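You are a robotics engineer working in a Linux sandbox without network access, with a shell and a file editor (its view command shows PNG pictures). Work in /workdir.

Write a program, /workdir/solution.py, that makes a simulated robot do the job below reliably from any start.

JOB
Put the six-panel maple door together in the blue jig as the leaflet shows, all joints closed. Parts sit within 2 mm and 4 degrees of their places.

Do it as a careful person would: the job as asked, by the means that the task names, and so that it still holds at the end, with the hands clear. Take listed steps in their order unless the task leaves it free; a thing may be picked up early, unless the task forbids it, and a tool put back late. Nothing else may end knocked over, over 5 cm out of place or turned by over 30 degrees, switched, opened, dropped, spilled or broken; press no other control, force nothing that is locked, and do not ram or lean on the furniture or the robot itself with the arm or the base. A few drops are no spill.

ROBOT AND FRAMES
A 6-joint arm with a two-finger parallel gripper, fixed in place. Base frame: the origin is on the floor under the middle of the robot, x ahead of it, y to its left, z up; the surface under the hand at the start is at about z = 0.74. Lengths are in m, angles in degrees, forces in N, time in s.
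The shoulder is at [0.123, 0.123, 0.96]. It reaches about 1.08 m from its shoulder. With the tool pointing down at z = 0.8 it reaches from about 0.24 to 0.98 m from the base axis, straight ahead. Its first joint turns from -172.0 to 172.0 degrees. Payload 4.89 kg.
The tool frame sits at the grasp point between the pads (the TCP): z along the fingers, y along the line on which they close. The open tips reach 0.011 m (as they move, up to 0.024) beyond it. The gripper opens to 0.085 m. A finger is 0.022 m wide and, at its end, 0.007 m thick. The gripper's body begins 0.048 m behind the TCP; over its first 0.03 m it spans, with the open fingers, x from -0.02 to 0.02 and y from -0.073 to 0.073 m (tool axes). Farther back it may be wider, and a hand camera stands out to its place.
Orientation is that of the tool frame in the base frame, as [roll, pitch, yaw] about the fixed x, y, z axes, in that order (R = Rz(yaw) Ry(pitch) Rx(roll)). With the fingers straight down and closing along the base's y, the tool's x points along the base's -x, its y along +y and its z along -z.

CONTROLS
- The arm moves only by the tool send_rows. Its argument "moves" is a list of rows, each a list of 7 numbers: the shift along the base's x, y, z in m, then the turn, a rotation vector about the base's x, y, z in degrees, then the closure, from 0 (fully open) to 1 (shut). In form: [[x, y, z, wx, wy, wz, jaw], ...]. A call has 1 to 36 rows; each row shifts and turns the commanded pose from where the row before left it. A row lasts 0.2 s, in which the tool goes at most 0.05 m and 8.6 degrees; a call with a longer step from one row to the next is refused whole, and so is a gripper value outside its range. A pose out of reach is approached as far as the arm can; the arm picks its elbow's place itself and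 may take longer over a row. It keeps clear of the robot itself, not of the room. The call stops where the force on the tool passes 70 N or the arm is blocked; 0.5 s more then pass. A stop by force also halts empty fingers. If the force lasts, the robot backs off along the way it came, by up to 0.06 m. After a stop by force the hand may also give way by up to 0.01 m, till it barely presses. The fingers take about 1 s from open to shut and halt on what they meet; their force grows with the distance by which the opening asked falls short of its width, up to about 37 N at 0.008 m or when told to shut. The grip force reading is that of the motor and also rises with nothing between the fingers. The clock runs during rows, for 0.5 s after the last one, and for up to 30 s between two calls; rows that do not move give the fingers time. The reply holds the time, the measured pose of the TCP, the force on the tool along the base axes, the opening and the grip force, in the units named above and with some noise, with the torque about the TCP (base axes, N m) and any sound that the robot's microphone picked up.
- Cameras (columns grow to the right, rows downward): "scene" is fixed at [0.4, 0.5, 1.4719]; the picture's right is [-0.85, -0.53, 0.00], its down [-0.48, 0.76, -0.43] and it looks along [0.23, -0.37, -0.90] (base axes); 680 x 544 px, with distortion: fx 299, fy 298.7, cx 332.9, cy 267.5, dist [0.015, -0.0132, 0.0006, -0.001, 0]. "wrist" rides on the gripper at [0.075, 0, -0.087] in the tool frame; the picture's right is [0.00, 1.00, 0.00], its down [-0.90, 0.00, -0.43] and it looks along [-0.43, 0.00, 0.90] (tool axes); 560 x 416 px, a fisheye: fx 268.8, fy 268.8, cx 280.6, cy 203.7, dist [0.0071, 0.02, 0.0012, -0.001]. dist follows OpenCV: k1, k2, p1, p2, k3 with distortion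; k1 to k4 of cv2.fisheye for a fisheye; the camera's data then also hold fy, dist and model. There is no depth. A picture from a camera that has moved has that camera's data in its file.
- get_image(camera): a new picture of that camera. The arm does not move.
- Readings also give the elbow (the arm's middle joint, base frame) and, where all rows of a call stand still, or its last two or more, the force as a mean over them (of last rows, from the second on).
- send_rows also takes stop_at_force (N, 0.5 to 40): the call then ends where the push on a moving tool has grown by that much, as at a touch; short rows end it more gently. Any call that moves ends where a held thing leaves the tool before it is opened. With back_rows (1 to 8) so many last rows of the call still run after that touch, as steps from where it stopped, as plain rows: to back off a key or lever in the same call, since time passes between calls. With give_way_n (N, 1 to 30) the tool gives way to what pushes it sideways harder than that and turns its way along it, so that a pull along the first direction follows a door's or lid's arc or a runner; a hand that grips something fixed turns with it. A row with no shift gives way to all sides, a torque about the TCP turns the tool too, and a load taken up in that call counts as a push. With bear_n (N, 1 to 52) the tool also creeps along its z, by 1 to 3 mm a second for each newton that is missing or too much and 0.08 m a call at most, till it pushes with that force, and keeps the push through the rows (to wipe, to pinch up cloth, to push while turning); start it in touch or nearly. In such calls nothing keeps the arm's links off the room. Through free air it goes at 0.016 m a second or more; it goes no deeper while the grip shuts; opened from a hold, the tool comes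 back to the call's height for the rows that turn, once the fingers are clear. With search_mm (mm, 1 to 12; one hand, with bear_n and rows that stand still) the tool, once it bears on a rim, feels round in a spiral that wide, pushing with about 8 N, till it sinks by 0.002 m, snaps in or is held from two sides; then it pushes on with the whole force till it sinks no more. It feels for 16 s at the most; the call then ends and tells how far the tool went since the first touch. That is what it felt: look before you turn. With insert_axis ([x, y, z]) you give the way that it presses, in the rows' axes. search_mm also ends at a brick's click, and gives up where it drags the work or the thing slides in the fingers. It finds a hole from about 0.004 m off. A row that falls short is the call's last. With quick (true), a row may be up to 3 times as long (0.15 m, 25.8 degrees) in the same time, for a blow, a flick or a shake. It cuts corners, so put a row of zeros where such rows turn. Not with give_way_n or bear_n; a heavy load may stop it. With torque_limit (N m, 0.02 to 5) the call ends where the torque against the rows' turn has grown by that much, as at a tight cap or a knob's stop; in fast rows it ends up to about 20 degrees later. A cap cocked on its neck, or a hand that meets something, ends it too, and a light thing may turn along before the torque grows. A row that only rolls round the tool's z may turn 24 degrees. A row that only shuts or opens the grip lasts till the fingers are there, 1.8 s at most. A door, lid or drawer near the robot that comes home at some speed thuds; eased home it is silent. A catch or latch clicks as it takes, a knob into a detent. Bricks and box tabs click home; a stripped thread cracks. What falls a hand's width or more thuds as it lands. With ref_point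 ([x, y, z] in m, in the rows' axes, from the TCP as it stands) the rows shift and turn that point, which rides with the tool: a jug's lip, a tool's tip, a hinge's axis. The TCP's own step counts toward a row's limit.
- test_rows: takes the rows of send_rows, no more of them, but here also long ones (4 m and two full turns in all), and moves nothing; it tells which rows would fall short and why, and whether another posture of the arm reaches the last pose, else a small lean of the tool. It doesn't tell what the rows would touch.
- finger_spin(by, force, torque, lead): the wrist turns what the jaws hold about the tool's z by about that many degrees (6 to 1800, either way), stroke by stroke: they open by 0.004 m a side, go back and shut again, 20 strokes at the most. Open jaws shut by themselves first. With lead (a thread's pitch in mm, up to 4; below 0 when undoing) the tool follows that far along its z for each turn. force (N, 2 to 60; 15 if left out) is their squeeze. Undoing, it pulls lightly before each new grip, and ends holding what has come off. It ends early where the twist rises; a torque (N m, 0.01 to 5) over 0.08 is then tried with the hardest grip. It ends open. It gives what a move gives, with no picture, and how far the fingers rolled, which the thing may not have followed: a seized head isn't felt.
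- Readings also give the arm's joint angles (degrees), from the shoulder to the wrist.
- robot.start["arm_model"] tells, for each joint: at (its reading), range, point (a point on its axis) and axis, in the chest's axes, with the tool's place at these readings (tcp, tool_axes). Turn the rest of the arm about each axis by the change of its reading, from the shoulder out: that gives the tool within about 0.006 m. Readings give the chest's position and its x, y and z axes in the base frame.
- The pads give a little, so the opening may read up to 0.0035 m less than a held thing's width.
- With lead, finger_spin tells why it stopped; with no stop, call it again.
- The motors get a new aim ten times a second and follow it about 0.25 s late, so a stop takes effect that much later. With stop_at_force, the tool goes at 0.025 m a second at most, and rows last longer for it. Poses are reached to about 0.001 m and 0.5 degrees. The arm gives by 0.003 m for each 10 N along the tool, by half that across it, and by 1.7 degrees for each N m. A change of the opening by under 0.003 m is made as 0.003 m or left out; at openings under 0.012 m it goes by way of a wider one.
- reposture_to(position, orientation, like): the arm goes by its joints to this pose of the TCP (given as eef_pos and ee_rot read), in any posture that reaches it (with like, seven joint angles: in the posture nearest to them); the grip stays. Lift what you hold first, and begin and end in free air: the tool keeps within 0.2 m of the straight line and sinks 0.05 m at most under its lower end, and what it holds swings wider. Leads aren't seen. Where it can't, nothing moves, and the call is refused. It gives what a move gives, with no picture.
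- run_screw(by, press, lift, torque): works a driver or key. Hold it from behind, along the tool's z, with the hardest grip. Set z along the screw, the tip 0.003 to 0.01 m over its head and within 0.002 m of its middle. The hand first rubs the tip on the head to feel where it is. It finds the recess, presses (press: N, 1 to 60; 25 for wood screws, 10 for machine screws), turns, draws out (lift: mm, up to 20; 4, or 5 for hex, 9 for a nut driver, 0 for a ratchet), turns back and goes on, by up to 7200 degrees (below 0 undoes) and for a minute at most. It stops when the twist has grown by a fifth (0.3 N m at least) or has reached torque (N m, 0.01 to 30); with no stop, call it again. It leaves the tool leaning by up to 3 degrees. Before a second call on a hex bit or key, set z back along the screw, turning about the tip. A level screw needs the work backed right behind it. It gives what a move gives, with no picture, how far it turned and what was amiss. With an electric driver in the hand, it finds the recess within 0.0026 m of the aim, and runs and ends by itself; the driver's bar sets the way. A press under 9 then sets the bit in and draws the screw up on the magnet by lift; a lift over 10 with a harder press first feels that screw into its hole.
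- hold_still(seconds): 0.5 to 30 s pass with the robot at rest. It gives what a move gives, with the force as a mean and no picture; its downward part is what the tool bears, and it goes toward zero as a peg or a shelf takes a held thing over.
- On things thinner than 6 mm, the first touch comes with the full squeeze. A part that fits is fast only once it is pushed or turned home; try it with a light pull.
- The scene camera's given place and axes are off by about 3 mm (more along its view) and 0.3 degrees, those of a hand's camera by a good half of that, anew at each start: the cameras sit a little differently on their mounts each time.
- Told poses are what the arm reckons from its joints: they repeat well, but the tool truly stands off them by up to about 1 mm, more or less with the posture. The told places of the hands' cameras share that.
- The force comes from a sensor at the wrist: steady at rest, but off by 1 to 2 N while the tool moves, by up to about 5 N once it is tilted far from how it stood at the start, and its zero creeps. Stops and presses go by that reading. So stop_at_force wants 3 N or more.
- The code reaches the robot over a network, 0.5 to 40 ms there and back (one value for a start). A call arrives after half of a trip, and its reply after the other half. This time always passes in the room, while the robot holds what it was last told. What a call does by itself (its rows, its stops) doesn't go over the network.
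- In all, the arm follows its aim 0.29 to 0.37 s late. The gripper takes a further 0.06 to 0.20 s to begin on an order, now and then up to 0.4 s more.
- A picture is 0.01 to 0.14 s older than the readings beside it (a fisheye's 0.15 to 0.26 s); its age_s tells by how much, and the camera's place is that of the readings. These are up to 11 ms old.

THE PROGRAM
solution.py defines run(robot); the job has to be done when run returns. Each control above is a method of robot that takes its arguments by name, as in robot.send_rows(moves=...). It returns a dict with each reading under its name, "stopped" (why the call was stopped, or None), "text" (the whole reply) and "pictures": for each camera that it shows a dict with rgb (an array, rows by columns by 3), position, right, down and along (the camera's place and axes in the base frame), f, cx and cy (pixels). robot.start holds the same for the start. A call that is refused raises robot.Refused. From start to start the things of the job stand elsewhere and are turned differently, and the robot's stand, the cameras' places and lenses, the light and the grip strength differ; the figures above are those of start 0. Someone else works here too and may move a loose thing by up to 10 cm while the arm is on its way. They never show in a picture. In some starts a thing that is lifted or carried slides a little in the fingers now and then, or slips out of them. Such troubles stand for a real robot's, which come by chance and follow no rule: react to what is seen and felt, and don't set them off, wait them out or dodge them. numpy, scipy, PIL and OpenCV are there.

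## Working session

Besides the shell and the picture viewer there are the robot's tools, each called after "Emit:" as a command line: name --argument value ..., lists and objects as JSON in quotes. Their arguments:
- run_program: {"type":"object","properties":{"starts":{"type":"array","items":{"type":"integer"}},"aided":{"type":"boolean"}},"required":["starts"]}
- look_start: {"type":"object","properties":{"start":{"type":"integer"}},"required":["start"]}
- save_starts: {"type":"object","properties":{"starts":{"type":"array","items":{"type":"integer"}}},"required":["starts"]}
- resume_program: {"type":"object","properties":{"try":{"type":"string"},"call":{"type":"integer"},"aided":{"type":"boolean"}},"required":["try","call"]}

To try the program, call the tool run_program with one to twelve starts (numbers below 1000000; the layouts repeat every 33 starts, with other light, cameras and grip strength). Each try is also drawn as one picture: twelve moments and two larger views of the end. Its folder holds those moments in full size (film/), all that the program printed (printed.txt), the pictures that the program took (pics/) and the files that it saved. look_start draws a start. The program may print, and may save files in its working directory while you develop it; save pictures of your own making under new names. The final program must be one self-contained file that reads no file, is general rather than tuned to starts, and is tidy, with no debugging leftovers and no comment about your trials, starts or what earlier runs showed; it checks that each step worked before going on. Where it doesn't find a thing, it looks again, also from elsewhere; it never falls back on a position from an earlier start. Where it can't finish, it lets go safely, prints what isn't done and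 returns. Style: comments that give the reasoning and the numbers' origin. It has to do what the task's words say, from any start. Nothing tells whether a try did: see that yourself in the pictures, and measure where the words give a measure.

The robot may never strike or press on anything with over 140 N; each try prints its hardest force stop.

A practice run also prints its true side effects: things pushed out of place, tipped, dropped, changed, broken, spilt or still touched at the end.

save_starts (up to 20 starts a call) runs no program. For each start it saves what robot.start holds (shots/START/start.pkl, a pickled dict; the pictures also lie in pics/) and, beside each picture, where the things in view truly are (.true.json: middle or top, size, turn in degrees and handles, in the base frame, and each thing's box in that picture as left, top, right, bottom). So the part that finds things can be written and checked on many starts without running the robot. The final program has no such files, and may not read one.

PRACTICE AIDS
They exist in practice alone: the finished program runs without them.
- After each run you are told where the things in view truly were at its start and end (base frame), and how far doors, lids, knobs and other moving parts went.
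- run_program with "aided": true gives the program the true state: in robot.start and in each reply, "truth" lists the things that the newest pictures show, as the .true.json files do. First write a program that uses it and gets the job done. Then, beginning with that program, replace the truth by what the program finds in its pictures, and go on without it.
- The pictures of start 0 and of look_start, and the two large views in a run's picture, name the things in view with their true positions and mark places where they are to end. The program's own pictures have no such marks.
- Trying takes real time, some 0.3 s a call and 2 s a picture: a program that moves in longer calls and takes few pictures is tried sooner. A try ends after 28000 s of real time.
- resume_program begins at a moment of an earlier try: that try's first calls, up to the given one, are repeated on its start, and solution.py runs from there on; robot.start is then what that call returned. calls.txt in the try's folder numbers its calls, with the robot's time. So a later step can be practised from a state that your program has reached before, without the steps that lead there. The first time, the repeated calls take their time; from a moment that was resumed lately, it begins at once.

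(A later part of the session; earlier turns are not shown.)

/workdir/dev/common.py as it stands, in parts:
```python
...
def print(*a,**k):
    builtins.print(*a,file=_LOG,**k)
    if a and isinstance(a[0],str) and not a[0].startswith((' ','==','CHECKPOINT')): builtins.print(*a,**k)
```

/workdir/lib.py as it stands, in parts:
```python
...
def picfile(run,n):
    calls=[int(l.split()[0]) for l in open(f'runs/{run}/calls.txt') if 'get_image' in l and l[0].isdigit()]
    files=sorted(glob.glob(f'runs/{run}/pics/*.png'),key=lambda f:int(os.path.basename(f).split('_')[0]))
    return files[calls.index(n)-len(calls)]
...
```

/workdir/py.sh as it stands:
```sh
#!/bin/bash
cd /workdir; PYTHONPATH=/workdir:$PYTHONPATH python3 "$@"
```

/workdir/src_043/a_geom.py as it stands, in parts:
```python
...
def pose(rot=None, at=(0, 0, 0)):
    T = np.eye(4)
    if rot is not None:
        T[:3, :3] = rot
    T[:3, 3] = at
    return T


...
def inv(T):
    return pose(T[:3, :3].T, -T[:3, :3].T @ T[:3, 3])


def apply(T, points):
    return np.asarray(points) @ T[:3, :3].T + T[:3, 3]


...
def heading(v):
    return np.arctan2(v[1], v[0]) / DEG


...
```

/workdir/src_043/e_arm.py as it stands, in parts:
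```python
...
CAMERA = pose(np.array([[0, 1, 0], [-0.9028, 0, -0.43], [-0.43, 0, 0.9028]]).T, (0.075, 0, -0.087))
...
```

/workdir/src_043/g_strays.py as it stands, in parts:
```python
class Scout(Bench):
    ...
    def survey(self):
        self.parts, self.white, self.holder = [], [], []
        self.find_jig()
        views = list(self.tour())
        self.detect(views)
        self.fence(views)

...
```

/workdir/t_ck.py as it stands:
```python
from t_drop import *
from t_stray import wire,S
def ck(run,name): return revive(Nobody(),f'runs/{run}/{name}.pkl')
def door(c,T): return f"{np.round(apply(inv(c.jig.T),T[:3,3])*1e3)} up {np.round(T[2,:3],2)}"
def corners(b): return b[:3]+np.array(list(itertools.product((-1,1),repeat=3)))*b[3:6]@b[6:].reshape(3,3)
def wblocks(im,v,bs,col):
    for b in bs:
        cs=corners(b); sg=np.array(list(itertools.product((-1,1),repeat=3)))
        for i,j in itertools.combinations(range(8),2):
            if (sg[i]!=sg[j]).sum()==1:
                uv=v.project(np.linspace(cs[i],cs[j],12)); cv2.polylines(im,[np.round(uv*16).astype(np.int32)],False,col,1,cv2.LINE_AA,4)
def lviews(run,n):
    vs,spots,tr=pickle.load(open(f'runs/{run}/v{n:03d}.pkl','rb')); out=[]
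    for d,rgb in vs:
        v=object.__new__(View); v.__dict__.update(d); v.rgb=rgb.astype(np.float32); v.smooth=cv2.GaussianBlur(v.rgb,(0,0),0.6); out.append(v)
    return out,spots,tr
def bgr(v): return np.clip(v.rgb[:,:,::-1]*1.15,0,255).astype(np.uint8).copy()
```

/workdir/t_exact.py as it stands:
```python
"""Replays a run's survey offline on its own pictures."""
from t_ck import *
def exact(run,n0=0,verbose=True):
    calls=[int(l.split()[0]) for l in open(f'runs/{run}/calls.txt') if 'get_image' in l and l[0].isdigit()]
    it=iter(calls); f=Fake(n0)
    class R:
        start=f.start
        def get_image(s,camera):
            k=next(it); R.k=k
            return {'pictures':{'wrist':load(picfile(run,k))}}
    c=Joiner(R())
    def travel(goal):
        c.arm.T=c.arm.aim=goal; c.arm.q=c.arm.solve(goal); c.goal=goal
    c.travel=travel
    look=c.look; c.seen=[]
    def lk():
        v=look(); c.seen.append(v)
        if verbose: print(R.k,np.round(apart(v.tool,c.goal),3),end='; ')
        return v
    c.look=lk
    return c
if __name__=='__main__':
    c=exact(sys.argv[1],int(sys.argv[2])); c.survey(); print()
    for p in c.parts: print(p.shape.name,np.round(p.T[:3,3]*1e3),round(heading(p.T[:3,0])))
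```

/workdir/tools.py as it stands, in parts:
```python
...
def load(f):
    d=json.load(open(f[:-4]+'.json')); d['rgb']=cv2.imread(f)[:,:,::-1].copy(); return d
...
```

Emit:
run_program --starts '[426,427,428,429,430,431,432,433,434,435,436,437]' --aided false

```text
start 426: the program ran to its end; ended at 1212 s after 629 calls; force stops 0; side effects: none; picture: runs/043_start426/film.png
truly, at the start (base frame, m): maple stile middle [0.732, 0.099, 0.762], turned -103.0 degrees; maple stile middle [0.605, 0.181, 0.762], turned -90.0 degrees; end rail middle [0.653, 0.586, 0.749], turned -1.0 degrees; middle rail middle [0.729, 0.572, 0.749], turned -1.0 degrees; middle rail middle [0.795, 0.565, 0.749], turned 0.0 degrees; end rail middle [0.885, 0.561, 0.749], turned -15.0 degrees; door panel middle [0.662, -0.217, 0.79], turned -104.0 degrees; door panel middle [0.701, -0.226, 0.79], turned -104.0 degrees; door panel middle [0.74, -0.236, 0.79], turned -104.0 degrees; door panel middle [0.779, -0.245, 0.79], turned -104.0 degrees; door panel middle [0.818, -0.255, 0.79], turned -104.0 degrees; door panel middle [0.857, -0.264, 0.79], turned -104.0 degrees; maple muntin middle [0.957, -0.015, 0.755], turned 42.0 degrees; maple muntin middle [0.683, -0.381, 0.755], turned -174.0 degrees; maple muntin middle [0.589, -0.292, 0.755], turned -91.0 degrees; panel holder middle [0.76, -0.24, 0.752], turned -104.0 degrees
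truly, at the end (base frame, m): maple stile middle [0.84, 0.151, 0.774], turned 90.0 degrees; maple stile middle [0.84, 0.151, 0.979], turned -90.0 degrees; end rail middle [0.84, 0.368, 0.877], turned -90.0 degrees; middle rail middle [0.84, 0.223, 0.877], turned 90.0 degrees; middle rail middle [0.84, 0.078, 0.877], turned 90.0 degrees; end rail middle [0.84, -0.067, 0.877], turned 90.0 degrees; door panel middle [0.84, 0.296, 0.924], turned -90.0 degrees; door panel middle [0.84, 0.151, 0.924], turned -90.0 degrees; door panel middle [0.84, 0.005, 0.924], turned -90.0 degrees; door panel middle [0.84, 0.295, 0.829], turned -90.0 degrees; door panel middle [0.84, 0.151, 0.829], turned -90.0 degrees; door panel middle [0.84, 0.006, 0.829], turned -90.0 degrees; maple muntin middle [0.84, 0.006, 0.876], turned 90.0 degrees; maple muntin middle [0.84, 0.151, 0.876], turned -90.0 degrees; maple muntin middle [0.84, 0.296, 0.876], turned -90.0 degrees
the part has slipped out of the fingers; trying again
The door is together, and each part was seen to be home.

start 427: the program ran to its end; ended at 1795 s after 807 calls; force stops 0; side effects: none; picture: runs/043_start427/film.png
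truly, at the start (base frame, m): 
truly, at the end (base frame, m): maple stile middle [0.84, 0.15, 0.774], turned 90.0 degrees; maple stile middle [0.84, 0.15, 0.979], turned -90.0 degrees; end rail middle [0.841, 0.368, 0.877], turned -90.0 degrees; middle rail middle [0.84, 0.223, 0.877], turned 90.0 degrees; middle rail middle [0.84, 0.077, 0.877], turned 90.0 degrees; end rail middle [0.84, -0.068, 0.877], turned 90.0 degrees; door panel middle [0.84, 0.295, 0.924], turned -90.0 degrees; door panel middle [0.84, 0.15, 0.924], turned -90.0 degrees; door panel middle [0.84, 0.005, 0.924], turned -90.0 degrees; door panel middle [0.84, 0.295, 0.829], turned 90.0 degrees; door panel middle [0.84, 0.15, 0.829], turned -90.0 degrees; door panel middle [0.84, 0.005, 0.829], turned -90.0 degrees; maple muntin middle [0.84, 0.005, 0.876], turned -90.0 degrees; maple muntin middle [0.84, 0.15, 0.876], turned -90.0 degrees; maple muntin middle [0.84, 0.295, 0.876], turned 90.0 degrees
the part has slipped out of the fingers; trying again
the part has slipped out of the fingers; trying again
the part has slipped out of the fingers; trying again
the part has slipped out of the fingers; trying again
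the part has slipped out of the fingers; trying again
The door is together, and each part was seen to be home.

start 428: the program ran to its end; ended at 2331 s after 974 calls; force stops 0; side effects: frame panel on the floor; picture: runs/043_start428/film.png
truly, at the start (base frame, m): 
truly, at the end (base frame, m): 
a muntin is not where it was; trying again
the part has slipped out of the fingers; trying again
no panel is to be seen; trying again
no panel is to be seen; trying again
no panel is to be seen; trying again
no panel is to be seen; trying again
no panel is to be seen; trying again
Given up: no panel is to be seen. Not done: upper panel, top stile.

start 429: the program ran to its end; ended at 1028 s after 564 calls; force stops 0; side effects: none; picture: runs/043_start429/film.png
truly, at the start (base frame, m): maple stile middle [0.65, 0.19, 0.762], turned -87.0 degrees; maple stile middle [0.52, 0.194, 0.762], turned -92.0 degrees; end rail middle [0.508, 0.56, 0.749], turned 3.0 degrees; middle rail middle [0.626, 0.596, 0.749], turned 2.0 degrees; middle rail middle [0.702, 0.578, 0.749], turned 0.0 degrees; end rail middle [0.774, 0.563, 0.749], turned -2.0 degrees; door panel middle [0.533, -0.215, 0.79], turned -90.0 degrees; door panel middle [0.573, -0.215, 0.79], turned -90.0 degrees; door panel middle [0.613, -0.216, 0.79], turned -90.0 degrees; door panel middle [0.653, -0.216, 0.79], turned -90.0 degrees; door panel middle [0.693, -0.216, 0.79], turned -90.0 degrees; door panel middle [0.733, -0.216, 0.79], turned -90.0 degrees; maple muntin middle [0.937, -0.147, 0.755], turned -32.0 degrees; maple muntin middle [0.588, -0.344, 0.755], turned 2.0 degrees; maple muntin middle [0.761, -0.356, 0.755], turned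 37.0 degrees; panel holder middle [0.633, -0.216, 0.752], turned -90.0 degrees
truly, at the end (base frame, m): maple stile middle [0.74, 0.15, 0.774], turned -90.0 degrees; maple stile middle [0.74, 0.15, 0.979], turned -90.0 degrees; end rail middle [0.74, 0.368, 0.877], turned -90.0 degrees; middle rail middle [0.74, 0.223, 0.877], turned 90.0 degrees; middle rail middle [0.74, 0.078, 0.877], turned 90.0 degrees; end rail middle [0.74, -0.067, 0.877], turned 90.0 degrees; door panel middle [0.74, 0.296, 0.924], turned -90.0 degrees; door panel middle [0.74, 0.151, 0.924], turned -90.0 degrees; door panel middle [0.74, 0.005, 0.924], turned -90.0 degrees; door panel middle [0.74, 0.296, 0.829], turned -90.0 degrees; door panel middle [0.74, 0.151, 0.829], turned -90.0 degrees; door panel middle [0.74, 0.005, 0.829], turned -90.0 degrees; maple muntin middle [0.74, 0.005, 0.876], turned -90.0 degrees; maple muntin middle [0.74, 0.295, 0.876], turned 90.0 degrees; maple muntin middle [0.74, 0.15, 0.876], turned 90.0 degrees
The door is together, and each part was seen to be home.

start 430: the program ran to its end; ended at 1003 s after 557 calls; force stops 0; side effects: none; picture: runs/043_start430/film.png
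truly, at the start (base frame, m): maple stile middle [0.656, 0.145, 0.762], turned 95.0 degrees; maple stile middle [0.556, 0.14, 0.762], turned -88.0 degrees; end rail middle [0.585, 0.595, 0.749], turned -8.0 degrees; middle rail middle [0.675, 0.593, 0.749], turned -2.0 degrees; middle rail middle [0.745, 0.565, 0.749], turned 0.0 degrees; end rail middle [0.826, 0.596, 0.749], turned -12.0 degrees; door panel middle [0.576, -0.2, 0.79], turned -101.0 degrees; door panel middle [0.615, -0.208, 0.79], turned -101.0 degrees; door panel middle [0.654, -0.215, 0.79], turned -101.0 degrees; door panel middle [0.693, -0.223, 0.79], turned -101.0 degrees; door panel middle [0.733, -0.23, 0.79], turned -101.0 degrees; door panel middle [0.772, -0.238, 0.79], turned -101.0 degrees; maple muntin middle [0.976, 0.016, 0.755], turned 66.0 degrees; maple muntin middle [0.65, -0.379, 0.755], turned -124.0 degrees; maple muntin middle [0.939, -0.284, 0.755], turned 130.0 degrees
truly, at the end (base frame, m): maple stile middle [0.79, 0.151, 0.774], turned 90.0 degrees; maple stile middle [0.79, 0.151, 0.979], turned -90.0 degrees; end rail middle [0.789, 0.368, 0.877], turned -90.0 degrees; middle rail middle [0.79, 0.223, 0.877], turned 90.0 degrees; middle rail middle [0.79, 0.078, 0.877], turned 90.0 degrees; end rail middle [0.79, -0.067, 0.877], turned 90.0 degrees; door panel middle [0.79, 0.295, 0.924], turned -90.0 degrees; door panel middle [0.79, 0.15, 0.924], turned -90.0 degrees; door panel middle [0.79, 0.005, 0.924], turned -90.0 degrees; door panel middle [0.79, 0.296, 0.829], turned -90.0 degrees; door panel middle [0.79, 0.15, 0.829], turned -90.0 degrees; door panel middle [0.79, 0.006, 0.829], turned -90.0 degrees; maple muntin middle [0.79, 0.006, 0.876],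 turned 90.0 degrees; maple muntin middle [0.789, 0.296, 0.876], turned -90.0 degrees; maple muntin middle [0.79, 0.151, 0.876], turned 90.0 degrees
The door is together, and each part was seen to be home.

start 431: the program ran to its end; ended at 1206 s after 642 calls; force stops 0; side effects: none; picture: runs/043_start431/film.png
truly, at the start (base frame, m): maple stile middle [0.653, 0.191, 0.762], turned -91.0 degrees; maple stile middle [0.559, 0.229, 0.762], turned -86.0 degrees; end rail middle [0.556, 0.701, 0.749], turned 4.0 degrees; middle rail middle [0.646, 0.65, 0.749], turned 10.0 degrees; middle rail middle [0.75, 0.648, 0.749], turned 5.0 degrees; end rail middle [0.847, 0.685, 0.749], turned -9.0 degrees; door panel middle [0.565, -0.12, 0.79], turned -98.0 degrees; door panel middle [0.605, -0.125, 0.79], turned -98.0 degrees; door panel middle [0.645, -0.13, 0.79], turned -98.0 degrees; door panel middle [0.684, -0.135, 0.79], turned -98.0 degrees; door panel middle [0.724, -0.141, 0.79], turned -98.0 degrees; door panel middle [0.763, -0.146, 0.79], turned -98.0 degrees; maple muntin middle [0.625, -0.294, 0.755], turned 59.0 degrees; maple muntin middle [0.846, -0.251, 0.755], turned 171.0 degrees; maple muntin middle [1.074, 0.141, 0.755], turned 150.0 degrees; panel holder middle [0.664, -0.133, 0.752], turned -98.0 degrees
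truly, at the end (base frame, m): maple stile middle [0.79, 0.25, 0.774], turned -90.0 degrees; maple stile middle [0.79, 0.25, 0.979], turned -90.0 degrees; end rail middle [0.79, 0.468, 0.877], turned -90.0 degrees; middle rail middle [0.79, 0.323, 0.877], turned 90.0 degrees; middle rail middle [0.79, 0.178, 0.877], turned 90.0 degrees; end rail middle [0.79, 0.033, 0.877], turned 90.0 degrees; door panel middle [0.79, 0.396, 0.924], turned -90.0 degrees; door panel middle [0.79, 0.251, 0.924], turned -90.0 degrees; door panel middle [0.79, 0.106, 0.924], turned -90.0 degrees; door panel middle [0.79, 0.396, 0.829], turned -90.0 degrees; door panel middle [0.79, 0.251, 0.829], turned -90.0 degrees; door panel middle [0.79, 0.105, 0.829], turned -90.0 degrees; maple muntin middle [0.79, 0.395, 0.876], turned 90.0 degrees; maple muntin middle [0.79, 0.25, 0.876], turned 90.0 degrees; maple muntin middle [0.79, 0.105, 0.876], turned 90.0 degrees
the part has slipped out of the fingers; trying again
the part has slipped out of the fingers; trying again
The door is together, and each part was seen to be home.

start 432: the program ran to its end; ended at 1427 s after 748 calls; force stops 0; side effects: none; picture: runs/043_start432/film.png
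truly, at the start (base frame, m): maple stile middle [0.671, 0.239, 0.762], turned -90.0 degrees; maple stile middle [0.605, 0.302, 0.762], turned -83.0 degrees; end rail middle [0.585, 0.704, 0.749], turned -11.0 degrees; middle rail middle [0.672, 0.665, 0.749], turned 2.0 degrees; middle rail middle [0.742, 0.687, 0.749], turned -4.0 degrees; end rail middle [0.838, 0.656, 0.749], turned 14.0 degrees; door panel middle [0.607, -0.078, 0.79], turned -103.0 degrees; door panel middle [0.646, -0.087, 0.79], turned -103.0 degrees; door panel middle [0.685, -0.096, 0.79], turned -103.0 degrees; door panel middle [0.724, -0.105, 0.79], turned -103.0 degrees; door panel middle [0.763, -0.114, 0.79], turned -103.0 degrees; door panel middle [0.802, -0.123, 0.79], turned -103.0 degrees; maple muntin middle [0.997, 0.129, 0.755], turned -14.0 degrees; maple muntin middle [0.583, -0.286, 0.755], turned 136.0 degrees; maple muntin middle [0.819, -0.298, 0.755], turned 49.0 degrees; panel holder middle [0.704, -0.1, 0.752], turned -103.0 degrees
truly, at the end (base frame, m): maple stile middle [0.79, 0.25, 0.774], turned -90.0 degrees; maple stile middle [0.789, 0.25, 0.979], turned -90.0 degrees; end rail middle [0.79, 0.033, 0.877], turned 90.0 degrees; middle rail middle [0.79, 0.323, 0.877], turned 90.0 degrees; middle rail middle [0.79, 0.178, 0.877], turned 90.0 degrees; end rail middle [0.79, 0.468, 0.877], turned -90.0 degrees; door panel middle [0.789, 0.394, 0.924], turned -90.0 degrees; door panel middle [0.79, 0.249, 0.924], turned -90.0 degrees; door panel middle [0.79, 0.105, 0.924], turned -90.0 degrees; door panel middle [0.79, 0.395, 0.829], turned -90.0 degrees; door panel middle [0.79, 0.25, 0.829], turned -90.0 degrees; door panel middle [0.789, 0.105,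 0.829], turned -90.0 degrees; maple muntin middle [0.79, 0.105, 0.876], turned 90.0 degrees; maple muntin middle [0.79, 0.395, 0.876], turned 90.0 degrees; maple muntin middle [0.79, 0.25, 0.876], turned 90.0 degrees
the part has slipped out of the fingers; trying again
the part has slipped out of the fingers; trying again
the top stile doesn't go in; trying again
The door is together, and each part was seen to be home.

start 433: the program ran to its end; ended at 1010 s after 572 calls; force stops 0; side effects: none; picture: runs/043_start433/film.png
truly, at the start (base frame, m): maple stile middle [0.539, 0.159, 0.762], turned -93.0 degrees; maple stile middle [0.474, 0.153, 0.762], turned -87.0 degrees; end rail middle [0.475, 0.552, 0.749], turned 7.0 degrees; middle rail middle [0.562, 0.54, 0.749], turned -8.0 degrees; middle rail middle [0.641, 0.567, 0.749], turned 1.0 degrees; end rail middle [0.72, 0.556, 0.749], turned 8.0 degrees; door panel middle [0.49, -0.202, 0.79], turned -105.0 degrees; door panel middle [0.529, -0.212, 0.79], turned -105.0 degrees; door panel middle [0.568, -0.222, 0.79], turned -105.0 degrees; door panel middle [0.607, -0.232, 0.79], turned -105.0 degrees; door panel middle [0.645, -0.242, 0.79], turned -105.0 degrees; door panel middle [0.684, -0.252, 0.79], turned -105.0 degrees; maple muntin middle [0.872, -0.153, 0.755], turned -121.0 degrees; maple muntin middle [0.61, -0.398, 0.755], turned -165.0 degrees; maple muntin middle [0.72, -0.436, 0.755], turned -72.0 degrees; panel holder middle [0.587, -0.227, 0.752], turned -105.0 degrees
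truly, at the end (base frame, m): maple stile middle [0.69, 0.15, 0.774], turned -90.0 degrees; maple stile middle [0.689, 0.15, 0.979], turned -90.0 degrees; end rail middle [0.69, 0.368, 0.877], turned -90.0 degrees; middle rail middle [0.69, 0.223, 0.877], turned 90.0 degrees; middle rail middle [0.69, 0.078, 0.877], turned 90.0 degrees; end rail middle [0.69, -0.068, 0.877], turned 90.0 degrees; door panel middle [0.689, 0.295, 0.924], turned -90.0 degrees; door panel middle [0.69, 0.151, 0.924], turned -90.0 degrees; door panel middle [0.69, 0.005, 0.924], turned -90.0 degrees; door panel middle [0.69, 0.295, 0.829], turned -90.0 degrees; door panel middle [0.69, 0.15, 0.829], turned -90.0 degrees; door panel middle [0.69, 0.006, 0.829], turned -90.0 degrees; maple muntin middle [0.69, 0.005, 0.876], turned -90.0 degrees; maple muntin middle [0.69, 0.295, 0.876], turned -90.0 degrees; maple muntin middle [0.69, 0.151, 0.876], turned -90.0 degrees
The door is together, and each part was seen to be home.

start 434: the program ran to its end; ended at 1093 s after 603 calls; force stops 0; side effects: none; picture: runs/043_start434/film.png
truly, at the start (base frame, m): maple stile middle [0.655, 0.277, 0.762], turned 90.0 degrees; maple stile middle [0.587, 0.24, 0.762], turned -82.0 degrees; end rail middle [0.584, 0.685, 0.749], turned 5.0 degrees; middle rail middle [0.672, 0.647, 0.749], turned -7.0 degrees; middle rail middle [0.762, 0.669, 0.749], turned -5.0 degrees; end rail middle [0.85, 0.69, 0.749], turned -5.0 degrees; door panel middle [0.565, -0.113, 0.79], turned -87.0 degrees; door panel middle [0.605, -0.11, 0.79], turned -87.0 degrees; door panel middle [0.645, -0.108, 0.79], turned -87.0 degrees; door panel middle [0.685, -0.106, 0.79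], turned -87.0 degrees; door panel middle [0.725, -0.103, 0.79], turned -87.0 degrees; door panel middle [0.765, -0.101, 0.79], turned -87.0 degrees; maple muntin middle [0.94, 0.063, 0.755], turned 155.0 degrees; maple muntin middle [0.615, -0.245, 0.755], turned -103.0 degrees; maple muntin middle [0.829, -0.29, 0.755], turned 134.0 degrees; panel holder middle [0.665, -0.107, 0.752], turned -87.0 degrees
truly, at the end (base frame, m): maple stile middle [0.79, 0.25, 0.774], turned 90.0 degrees; maple stile middle [0.79, 0.251, 0.979], turned -90.0 degrees; end rail middle [0.79, 0.468, 0.877], turned -90.0 degrees; middle rail middle [0.79, 0.323, 0.877], turned 90.0 degrees; middle rail middle [0.79, 0.178, 0.877], turned 90.0 degrees; end rail middle [0.79, 0.033, 0.877], turned 90.0 degrees; door panel middle [0.79, 0.395, 0.924], turned -90.0 degrees; door panel middle [0.79, 0.25, 0.924], turned -90.0 degrees; door panel middle [0.79, 0.106, 0.924], turned -90.0 degrees; door panel middle [0.79, 0.396, 0.829], turned -90.0 degrees; door panel middle [0.79, 0.25, 0.829], turned -90.0 degrees; door panel middle [0.79, 0.105, 0.829], turned -90.0 degrees; maple muntin middle [0.79, 0.105, 0.876], turned -90.0 degrees; maple muntin middle [0.79, 0.395, 0.876], turned -90.0 degrees; maple muntin middle [0.79, 0.25, 0.876], turned 90.0 degrees
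The door is together, and each part was seen to be home.

start 435: the program ran to its end; ended at 1097 s after 593 calls; force stops 0; side effects: none; picture: runs/043_start435/film.png
truly, at the start (base frame, m): maple stile middle [0.576, 0.148, 0.762], turned 79.0 degrees; maple stile middle [0.445, 0.119, 0.762], turned -88.0 degrees; end rail middle [0.474, 0.512, 0.749], turned 2.0 degrees; middle rail middle [0.568, 0.53, 0.749], turned 2.0 degrees; middle rail middle [0.641, 0.507, 0.749], turned 2.0 degrees; end rail middle [0.723, 0.546, 0.749], turned -10.0 degrees; door panel middle [0.516, -0.21, 0.79], turned -118.0 degrees; door panel middle [0.551, -0.229, 0.79], turned -118.0 degrees; door panel middle [0.586, -0.248, 0.79], turned -118.0 degrees; door panel middle [0.622, -0.267, 0.79], turned -118.0 degrees; door panel middle [0.657, -0.286, 0.79], turned -118.0 degrees; door panel middle [0.692, -0.304, 0.79], turned -118.0 degrees; maple muntin middle [0.889, -0.095, 0.755], turned 75.0 degrees; maple muntin middle [0.923, -0.228, 0.755], turned -179.0 degrees; maple muntin middle [0.794, -0.432, 0.755], turned 164.0 degrees; panel holder middle [0.604, -0.257, 0.752], turned -118.0 degrees
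truly, at the end (base frame, m): maple stile middle [0.69, 0.1, 0.774], turned 90.0 degrees; maple stile middle [0.69, 0.1, 0.979], turned -90.0 degrees; end rail middle [0.691, 0.318, 0.877], turned -90.0 degrees; middle rail middle [0.69, 0.173, 0.877], turned 90.0 degrees; middle rail middle [0.69, 0.028, 0.877], turned 90.0 degrees; end rail middle [0.689, -0.117, 0.877], turned 90.0 degrees; door panel middle [0.691, 0.245, 0.924], turned -90.0 degrees; door panel middle [0.69, 0.101, 0.924], turned -90.0 degrees; door panel middle [0.69, -0.044, 0.924], turned -90.0 degrees; door panel middle [0.691, 0.246, 0.829], turned -90.0 degrees; door panel middle [0.69, 0.101, 0.829], turned -90.0 degrees; door panel middle [0.69, -0.044, 0.829], turned -90.0 degrees; maple muntin middle [0.69, 0.246, 0.876], turned 90.0 degrees; maple muntin middle [0.69, -0.044, 0.876], turned -90.0 degrees; maple muntin middle [0.69, 0.1, 0.876], turned 90.0 degrees
the part has slipped out of the fingers; trying again
The door is together, and each part was seen to be home.

start 436: the program ran to its end; ended at 999 s after 568 calls; force stops 0; side effects: none; picture: runs/043_start436/film.png
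truly, at the start (base frame, m): maple stile middle [0.598, 0.185, 0.762], turned -86.0 degrees; maple stile middle [0.523, 0.2, 0.762], turned -95.0 degrees; end rail middle [0.517, 0.641, 0.749], turned -6.0 degrees; middle rail middle [0.616, 0.603, 0.749], turned -10.0 degrees; middle rail middle [0.709, 0.602, 0.749], turned -4.0 degrees; end rail middle [0.79, 0.654, 0.749], turned 3.0 degrees; door panel middle [0.589, -0.217, 0.79], turned -89.0 degrees; door panel middle [0.629, -0.216, 0.79], turned -89.0 degrees; door panel middle [0.669, -0.215, 0.79], turned -89.0 degrees; door panel middle [0.709, -0.214, 0.79], turned -89.0 degrees; door panel middle [0.749, -0.213, 0.79], turned -89.0 degrees; door panel middle [0.789, -0.212, 0.79], turned -89.0 degrees; maple muntin middle [0.959, 0.058, 0.755], turned -23.0 degrees; maple muntin middle [0.836, -0.364, 0.755], turned -47.0 degrees; maple muntin middle [0.938, -0.099, 0.755], turned -151.0 degrees; panel holder middle [0.689, -0.214, 0.752], turned -89.0 degrees
truly, at the end (base frame, m): maple stile middle [0.74, 0.2, 0.774], turned -90.0 degrees; maple stile middle [0.739, 0.2, 0.979], turned -90.0 degrees; end rail middle [0.739, 0.418, 0.877], turned -90.0 degrees; middle rail middle [0.74, 0.273, 0.877], turned 90.0 degrees; middle rail middle [0.739, 0.128, 0.877], turned 90.0 degrees; end rail middle [0.74, -0.017, 0.877], turned 90.0 degrees; door panel middle [0.74, 0.345, 0.924], turned -90.0 degrees; door panel middle [0.739, 0.2, 0.924], turned -90.0 degrees; door panel middle [0.739, 0.055, 0.924], turned -90.0 degrees; door panel middle [0.739, 0.344, 0.829], turned -90.0 degrees; door panel middle [0.74, 0.2, 0.829], turned -90.0 degrees; door panel middle [0.739, 0.056, 0.829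], turned -90.0 degrees; maple muntin middle [0.739, 0.056, 0.876], turned -90.0 degrees; maple muntin middle [0.739, 0.345, 0.876], turned -90.0 degrees; maple muntin middle [0.74, 0.2, 0.876], turned -90.0 degrees
The door is together, and each part was seen to be home.

start 437: the program ran to its end; ended at 1032 s after 563 calls; force stops 0; side effects: none; picture: runs/043_start437/film.png
truly, at the start (base frame, m): 
truly, at the end (base frame, m): maple stile middle [0.69, 0.25, 0.774], turned -90.0 degrees; maple stile middle [0.689, 0.25, 0.979], turned -90.0 degrees; end rail middle [0.69, 0.468, 0.877], turned -90.0 degrees; middle rail middle [0.69, 0.322, 0.877], turned 90.0 degrees; middle rail middle [0.689, 0.178, 0.877], turned 90.0 degrees; end rail middle [0.69, 0.033, 0.877], turned 90.0 degrees; door panel middle [0.69, 0.396, 0.924], turned -90.0 degrees; door panel middle [0.689, 0.25, 0.924], turned -90.0 degrees; door panel middle [0.689, 0.106, 0.924], turned -90.0 degrees; door panel middle [0.69, 0.394, 0.829], turned -90.0 degrees; door panel middle [0.69, 0.25, 0.829], turned -90.0 degrees; door panel middle [0.689, 0.105, 0.829], turned -90.0 degrees; maple muntin middle [0.69, 0.395, 0.876], turned -90.0 degrees; maple muntin middle [0.69, 0.25, 0.876], turned 90.0 degrees; maple muntin middle [0.689, 0.106, 0.876], turned -90.0 degrees
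a rail is not where it was; trying again
The door is together, and each part was seen to be home.
```

```bash
cd /workdir; cat runs/043_start428/printed.txt | head; cat > t_path.py <<'EOF'
from t_exact import *
run=sys.argv[1]
c=exact(run,int(sys.argv[2]),False); c.survey(); D=inv(c.jig.T)
for p in c.parts: print(p.shape.name,np.round(apply(D,p.T[:3,3])*1e3),round(heading((D@p.T)[:3,0])))
print(np.round(apply(D,np.c_[c.ground,np.zeros(4)])[:,:2]*1e3))
L={int(l.split()[0]):l.split()[1] for l in open(f'runs/{run}/calls.txt') if l[0].isdigit()}
calls=[int(l.split()[0]) for l in open(f'runs/{run}/calls.txt') if 'get_image' in l and l[0].isdigit()]
for k in calls:
    if int(sys.argv[3])<=k<=int(sys.argv[4]):
        d=load(picfile(run,k)); R=np.stack([d['right'],d['down'],d['along']],1); T=D@pose(R,d['position'])@inv(CAMERA)
        print(k,L[k],np.round(T[:3,3]*1e3).astype(int),np.round(T[:3,2],1),end=' | ')
EOF
./py.sh t_path.py 043_start428 0 440 600
```

```text
a muntin is not where it was; trying again
the part has slipped out of the fingers; trying again
no panel is to be seen; trying again
no panel is to be seen; trying again
no panel is to be seen; trying again
no panel is to be seen; trying again
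no panel is to be seen; trying again
Given up: no panel is to be seen. Not done: upper panel, top stile.
stile [ 27. 195.  22.] 1
stile [-24. 133.  22.] 0
middle rail [399.  52.  10.] 88
middle rail [459. -29.  10.] 86
middle rail [411. 120.  10.] 88
middle rail [415. 194.  10.] 85
panel [-393.   31.   49.] 6
panel [-411.  190.   49.] 6
panel [-407.  150.   49.] 6
panel [-416.  230.   49.] 6
panel [-402.  111.   49.] 6
panel [-398.   71.   49.] 6
muntin [-555.   59.   15.] -5
muntin [-544.  161.   15.] -55
muntin [-359. -243.   15.] -30
[[-680. -439.]
 [ 669. -445.]
 [ 672.  275.]
 [-677.  281.]]
461 883.4 [-145   71  340] [ 0.  -0.6 -0.8] | 465 891.2 [-412  190  150] [ 0. -0. -1.] | 467 893.5 [-412  189  121] [ 0. -0. -1.] | 474 907.9 [ -1  26 341] [-0. -0. -1.] | 499 947.0 [ -1  71 340] [-0.  -0.6 -0.8] | 503 954.8 [-417  230  151] [-0.  0. -1.] | 505 957.4 [-416  231  120] [-0.  0. -1.] | 512 970.9 [-415  223  248] [-0. -0. -1.] | 514 973.1 [-412  107  288] [-0. -0. -1.] | 516 976.3 [-485 -122  283] [ 0.  -0.2 -1. ] | 518 980.8 [ -33 -124  287] [ 0. -0. -1.] | 520 983.8 [ -3  97 288] [ 0. -0. -1.] | 522 988.4 [432 109 288] [ 0. -0. -1.] | 524 991.0 [394 -76 283] [ 0.1 -0.2 -1. ] | 526 996.4 [-150  -65  269] [-0.  -0.1 -1. ] | 528 1000.2 [-264    5  317] [ 0.4 -0.2 -0.9] | 530 1004.0 [-232 -110  252] [ 0.4  0.2 -0.9] | 533 1013.9 [-69 -30 252] [-0.4 -0.2 -0.9] | 535 1019.2 [134 -23 264] [ 0.1 -0.2 -1. ] | 537 1023.8 [ 61 -51 251] [ 0.4 -0.1 -0.9] | 539 1027.6 [ 117 -106  264] [ 0.2  0.2 -1. ] | 541 1034.0 [ 37 -79 194] [ 0.  -0.1 -1. ] | 543 1038.5 [-52 -34 255] [ 0.4 -0.1 -0.9] | 545 1043.0 [  0 -92 189] [ 0.3  0.3 -0.9] | 548 1052.5 [ 71 -32 267] [-0.2 -0.2 -1. ] | 550 1067.0 [154 -65 268] [-0.1 -0.1 -1. ] | 553 1076.5 [ -7  74 226] [ 0.1 -0.4 -0.9] | 555 1080.3 [-42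  46 226] [ 0.4 -0.2 -0.9] | 557 1087.9 [ 34  57 226] [-0.3 -0.3 -0.9] | 559 1092.8 [-14  35 231] [-0.1  0.  -1. ] | 562 1110.4 [-142   75  226] [-0.  -0.4 -0.9] | 564 1114.2 [-182   55  226] [ 0.4 -0.2 -0.9] | 567 1120.4 [-132   36  231] [ 0.1  0.  -1. ] | 570 1130.4 [-105   49  226] [-0.4 -0.2 -0.9] | 572 1146.0 [129  71 225] [ 0.1 -0.4 -0.9] | 574 1150.5 [ 55  45 291] [ 0.4 -0.1 -0.9] | 576 1155.0 [154  41 231] [ 0.1  0.1 -1. ] | 580 1166.4 [174  65 226] [-0.3 -0.3 -0.9] | 582 1182.8 [-415  223  248] [-0. -0. -1.] | 584 1184.5 [-443  184  288] [-0. -0. -1.] | 586 1188.3 [-516  -78  288] [-0. -0. -1.] | 588 1192.9 [ -48 -147  288] [-0. -0. -1.] | 590 1197.1 [ 16 190 288] [-0. -0. -1.] | 592 1201.5 [407 158 288] [-0. -0. -1.] | 594 1204.3 [446 -19 283] [-0.  -0.2 -1. ] | 597 1211.3 [-150  -64  268] [ 0.  -0.1 -1. ] | 599 1215.1 [-263    6  317] [ 0.4 -0.2 -0.9] | 
```

View /workdir/runs/043_start428/film.png

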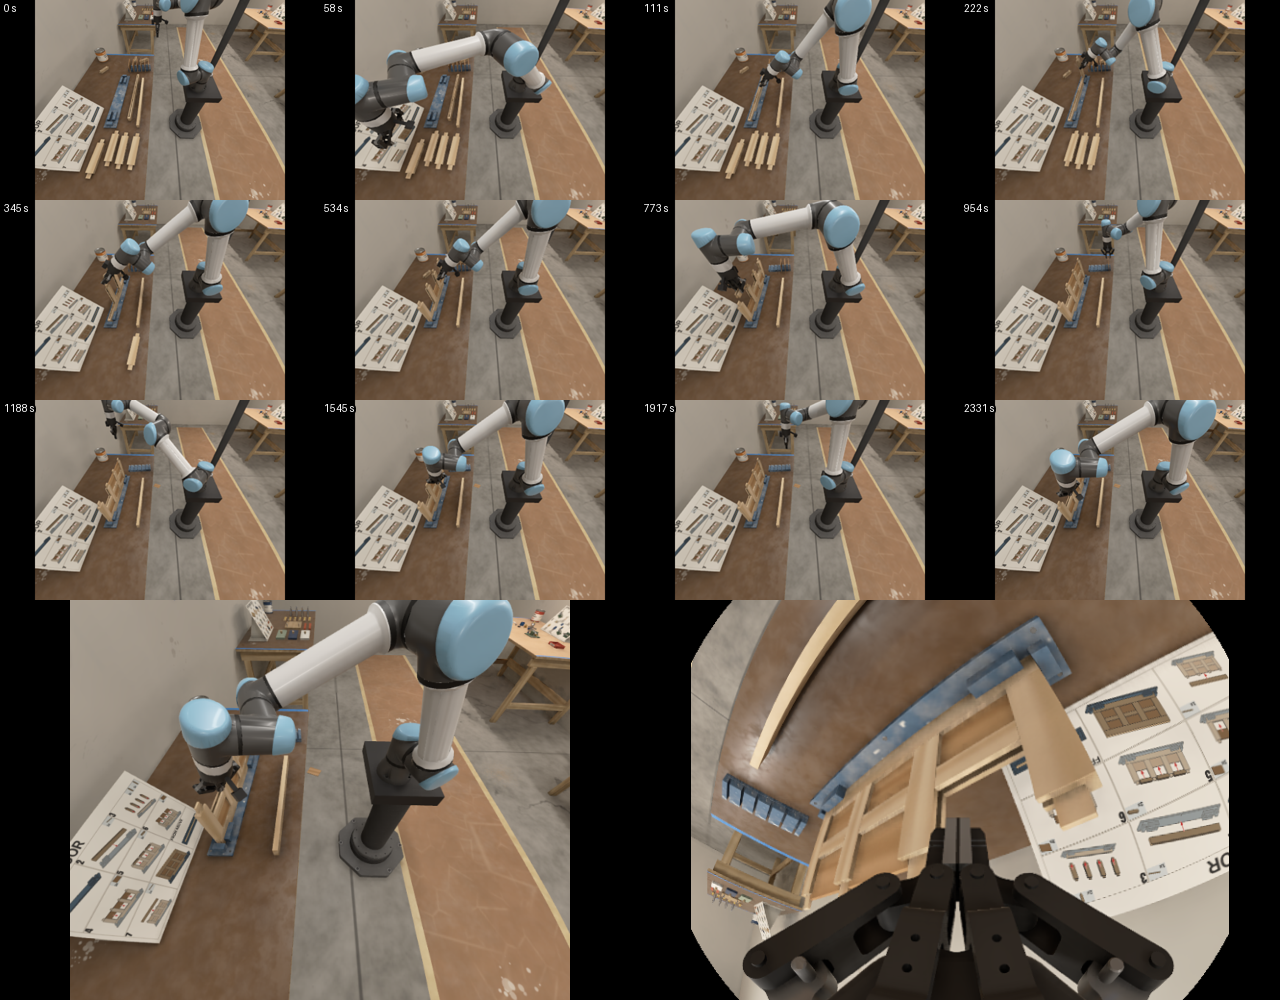

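```bash
cd /workdir && sed -n '465,474p;503,513p' runs/043_start428/calls.txt | tr '\n' ';'; echo; cat t_lift.py; for r in runs/03[3-7]_* runs/040_* runs/042_*; do grep -h -B3 -A1 "has slipped" $r/trace.txt 2>/dev/null | head -0; done; grep -n -m1 -B6 -A8 "slipped" runs/042_start421/trace.txt | cut -c1-220
```

```text
465 891.2 s get_image;466 893.5 s send_rows;467 893.5 s get_image;468 896.0 s send_rows;469 897.5 s send_rows;470 899.8 s send_rows;471 905.3 s send_rows;472 906.6 s send_rows;473 907.9 s send_rows;474 907.9 s get_image;503 954.8 s get_image;504 957.3 s send_rows;505 957.4 s get_image;506 959.9 s send_rows;507 961.4 s send_rows;508 963.6 s send_rows;509 964.5 s send_rows;510 966.4 s send_rows;511 970.9 s send_rows;512 970.9 s get_image;513 973.0 s send_rows;
from t_ck import *
class Stop(Exception): pass
for run in sorted(glob.glob('runs/037_*')):
  for k in (0,4,10,13,14):
    try: c=ck(run[5:],f'c{k}')
    except FileNotFoundError: continue
    slot=sum(c.steps,[])[k]; arm=c.arm
    if not all(p.known for p in c.loose(slot.shape.kind)): continue
    part=c.choices(slot)[0]; plan=c.choose(slot,part)
    if not plan: continue
    arm.T=arm.aim=part.T@plan.grip; arm.q=arm.solve(arm.T); arm.width=thickness(part.shape,plan.grip)
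    c.held,c.hold,c.origin=part,inv(plan.grip),part.T
    out=[]; c.carry=lambda poses: out.extend(poses); c.lift()
    arm.T=arm.aim=out[-1]; arm.q=arm.solve(arm.T)
    aside=shift(0,0.022+part.shape.half[1] if part.shape.kind in('panel','muntin') else 0,0)
    rows=c.route(lifted(c.target(slot)@aside@plan.attitude,slot.catches[0]+ABOVE)@inv(c.hold))
    P=np.array([apply(inv(c.jig.T),(arm.chain(q)[0]@c.hold)[:3,3]) for q in rows])*1e3
    f=lambda T:np.round(apply(inv(c.jig.T),T[:3,3])*1e3).astype(int)
    print(run[14:],k,f(part.T),'->',f(out[-1]@c.hold),'rows',len(rows),'max y',P[P[:,1].argmax()].round(),'max z',P[:,2].max().round(),'edge',round(-c.outside(c.jig.T[:3,3])*1e3))
88-   [64] TRUTH [["maple stile", [0.84, 0.15, 0.774], -90.0, 0], ["maple stile", [0.618, 0.199, 0.762], -96.0, 180], ["end rail", [0.625, 0.564, 0.749], -4.0, 90], ["middle rail", [0.716, 0.611, 0.749], -11.0, 90], ["mi
89-   [64] fit rest_fit<confirm<verify<pick end rail [-0.01  0.68  0.11][-0.01  0.02  0.  ] sup 1.00 n 101 sc 0.94
90-   [65] pick<put_in<keep_at err [-0.5  0.1  0.3] F [1.1 0.  0.1] Tq [-0.04  0.15 -0.01] w 62.3  
91-   [66] pick<put_in<keep_at err [-0.6  0.1  0.4] F [1.  0.2 0.3] Tq [-0.09  0.14 -0.05] w 44.6  
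92-   [67] carry<lift<pick<put_in err [-0.6 -0.   0. ] part [413.2 215.5  69.4] F [ 0.7  1.3 -0.9] Tq [-0.19  0.12 -0.12] w 44.6  
93-   [68] TEXT clock: 148.8 | eef_pos: [0.7977, 0.0042, 1.0206] | ee_rot: [158.0, 45.8, 158.5] | ft_force: [0.9, 1.1, -0.1] | torque: [-0.12, 0.05, -0.18] | gripper_width: 0.0112 | finger_force: 0.9 | joint angles: [-16
94:the part has slipped out of the fingers; trying again
95-   [69] put_back<keep_at<go_on<f err [-0.   0.1 -0. ] part [-141.6   25.9  259.4] F [ 1. -1. -0.] Tq [ 0.06  0.11 -0.15] w 0.0  
96-  [69] >forget end rail [-142.   26.  259.] up [ 0.26 -0.08 -0.96]
97-   [70] withdraw<put_back<keep_at<go_o err [ 0.2  0.2 -0.2] F [ 0.  -0.3 -0.1] Tq [ 0.    0.01 -0.07] w 0.0  
98-  [70] >search_door [-142.   26.  259.]
99-   [71] withdraw<search_door<search<pu err [ 0.2  0.1 -0.2] F [ 0.  -0.1 -0.3] Tq [-0.05  0.01 -0.05] w 0.0  
100-   [73] TRUTH [["maple stile", [0.84, 0.15, 0.774], -90.0, 0], ["maple stile", [0.618, 0.199, 0.762], -96.0, 180], ["end rail", [0.71, -0.038, 0.749], 40.0, 90], ["middle rail", [0.716, 0.611, 0.749], -11.0, 90], ["m
101-   [75] TRUTH [["maple stile", [0.84, 0.15, 0.774], -90.0, 0], ["maple stile", [0.618, 0.199, 0.762], -96.0, 180], ["end rail", [0.71, -0.038, 0.749], 40.0, 90], ["middle rail", [0.716, 0.611, 0.749], -11.0, 90], ["m
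102-   [78] TRUTH [["maple stile", [0.84, 0.15, 0.774], -90.0, 0], ["maple stile", [0.618, 0.199, 0.762], -96.0, 180], ["end rail", [0.71, -0.038, 0.749], 40.0, 90], ["middle rail", [0.716, 0.611, 0.749], -11.0, 90], ["m
```

```bash
cd /workdir && md5sum solution.py solution_043.py && python3 -m py_compile solution.py && wc -l solution.py && grep -nE "truth|open\(|pickle|imwrite|imread|np\.save|np\.load|\.json" solution.py; echo "grep rc $?"; grep -nE "^(import|from) " solution.py; awk 'length>120' solution.py | wc -l; ls -d */ | head -50
```

```text
e2f356c596de119b873356a5d6fdd5f4  solution.py
e2f356c596de119b873356a5d6fdd5f4  solution_043.py
2276 solution.py
grep rc 1
9:import contextlib
10:import functools
11:import itertools
13:import cv2
14:import numpy as np
15:from scipy.ndimage import maximum_filter
16:from scipy.spatial.transform import Rotation
0
__pycache__/
dev/
pics/
runs/
shots/
src/
src_022/
src_025/
src_026/
src_028/
src_033/
src_033b/
src_034/
src_035/
src_036/
src_037/
src_038/
src_041/
src_043/
start0/
view/
```

```bash
cd /workdir && grep -n "def lift" -A60 src/i_job.py; cat t_lift.py
```

```text
88:    def lift(self):
89-        """Lifts the part just taken. One near the bench's edge first comes inward, low down, if there is room."""
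90-        arm, things = self.arm, self.obstacles()[1:]
91-        up = max((Z, upward(arm.T)),
92-                 key=lambda up: min(self.room(shift(*up * way) @ arm.T, things) for way in (0.02, HOVER)))
93-        past, outward = self.past_edges(apply(self.origin, self.held.shape.points))
94-        inward = np.r_[-np.maximum(past.max(0) + BRINK, 0) @ outward, 0]
95-        for across in (inward, inward / 2, np.zeros(3)):
96-            ways = [up * 0.015 + across * share for share in (0.1, 0.3, 0.5, 0.7, 0.9, 1) if across.any()]
97-            ways += [up * height + across for height in (0.025, 0.04, HOVER)]
98-            if min(self.room(shift(*way) @ arm.aim, things) for way in ways) > 0.01:
99-                break
100-        self.carry([shift(*way) @ arm.aim for way in [up * 0.003, up * 0.008, up * 0.015, *ways]])
101-
102-    def carry(self, poses, **options):
103-        if not self.arm.send(poses, still=2, **options):
104-            raise Trouble(f"the arm was stopped: {self.arm.stopped}")
105-
106-    def check_hold(self):
107-        """A picture in which the held part's pose in the fingers has been measured.
108-
109-        It may have swivelled between the pads, or slid along them the way that gravity has pulled.
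110-        """
111-        view, part = self.look(), self.held
112-        others, first = self.others(part), view.tool @ self.first_hold
113-        pulls = [heading(-T[2, 2::-2]) for T in (self.origin @ inv(self.first_hold), view.tool) if abs(T[2, 1]) < 0.95]
114-        pads, fan = view.tool @ shift(0, 0, 0.01) @ turn(Y, np.mean(pulls)), np.sin(np.ptp(pulls) / 2 * DEG)
115-
116-        def fitted(start, *prior):
117-            return Fit([view], part.shape, start, np.r_[spread(*prior), 0.2], others, sides=True, frame=pads)
118-
119-        def merit(fit):
120-            across, _, down, _, swivel, _ = numbers(inv(pads) @ fit.T @ inv(first) @ pads) / spread(1, 1, 1, 1, 1, 1)
121-            astray = max(0, abs(across) - 1.5 * fan * max(down, 0))
122-            return fit.evidence - (abs(down) + abs(swivel)) / 10 - astray ** 2 / 4
123-        kept = fitted(part.T, 0.5, 0.3, 0.5, 0.4, 0.5, 0.4)
124-        ranges = {0: span(12 * MM * fan + MM, MM), 2: span(12 * MM, 1.5 * MM) + 9 * MM, 4: span(3 * DEG, 0.5 * DEG)}
125-        starts = [kept.T]
126-        for T, angle in itertools.product((first, kept.T), span(12, 6)):
127-            swivelled = pads @ turn(Y, angle) @ inv(pads) @ T
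128-            starts += best_shifts(view, part.shape, swivelled, ranges, 3, others, True, pads)
129-        slid = max((fitted(start, 0.6 + 3 * fan, 0.3, 3, 0.3, 3, 0.3) for start in starts), key=merit)
130-        part.T = (slid if merit(slid) > merit(kept) + 1 else kept).T
131-        self.hold = inv(view.tool) @ part.T
132-        return view
133-
134-    def let_go(self):
135-        arm = self.arm
136-        arm.grip(loosened(arm.width, arm.T))
137-        self.held = None
138-        if abs(arm.T[2, 1]) > 0.5:      # a finger is under the part, and must slide out
139-            self.withdraw(-arm.T[:3, 2])
140-        else:
141-            self.withdraw()
142-
143-    def set_down(self, T):
144-        """Sets the held part down by feel. Unless it then stands squarely, it has to be found again."""
145-        arm, part = self.arm, self.held
146-        self.travel(lifted(T @ inv(self.hold), HOVER))
147-        self.check_hold()
148-        arm.line(lifted(T @ inv(self.hold), 0.015), step=0.01)
from t_ck import *
class Stop(Exception): pass
for run in sorted(glob.glob('runs/037_*')):
  for k in (0,4,10,13,14):
    try: c=ck(run[5:],f'c{k}')
    except FileNotFoundError: continue
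    slot=sum(c.steps,[])[k]; arm=c.arm
    if not all(p.known for p in c.loose(slot.shape.kind)): continue
    part=c.choices(slot)[0]; plan=c.choose(slot,part)
    if not plan: continue
    arm.T=arm.aim=part.T@plan.grip; arm.q=arm.solve(arm.T); arm.width=thickness(part.shape,plan.grip)
    c.held,c.hold,c.origin=part,inv(plan.grip),part.T
    out=[]; c.carry=lambda poses: out.extend(poses); c.lift()
    arm.T=arm.aim=out[-1]; arm.q=arm.solve(arm.T)
    aside=shift(0,0.022+part.shape.half[1] if part.shape.kind in('panel','muntin') else 0,0)
    rows=c.route(lifted(c.target(slot)@aside@plan.attitude,slot.catches[0]+ABOVE)@inv(c.hold))
    P=np.array([apply(inv(c.jig.T),(arm.chain(q)[0]@c.hold)[:3,3]) for q in rows])*1e3
    f=lambda T:np.round(apply(inv(c.jig.T),T[:3,3])*1e3).astype(int)
    print(run[14:],k,f(part.T),'->',f(out[-1]@c.hold),'rows',len(rows),'max y',P[P[:,1].argmax()].round(),'max z',P[:,2].max().round(),'edge',round(-c.outside(c.jig.T[:3,3])*1e3))
```

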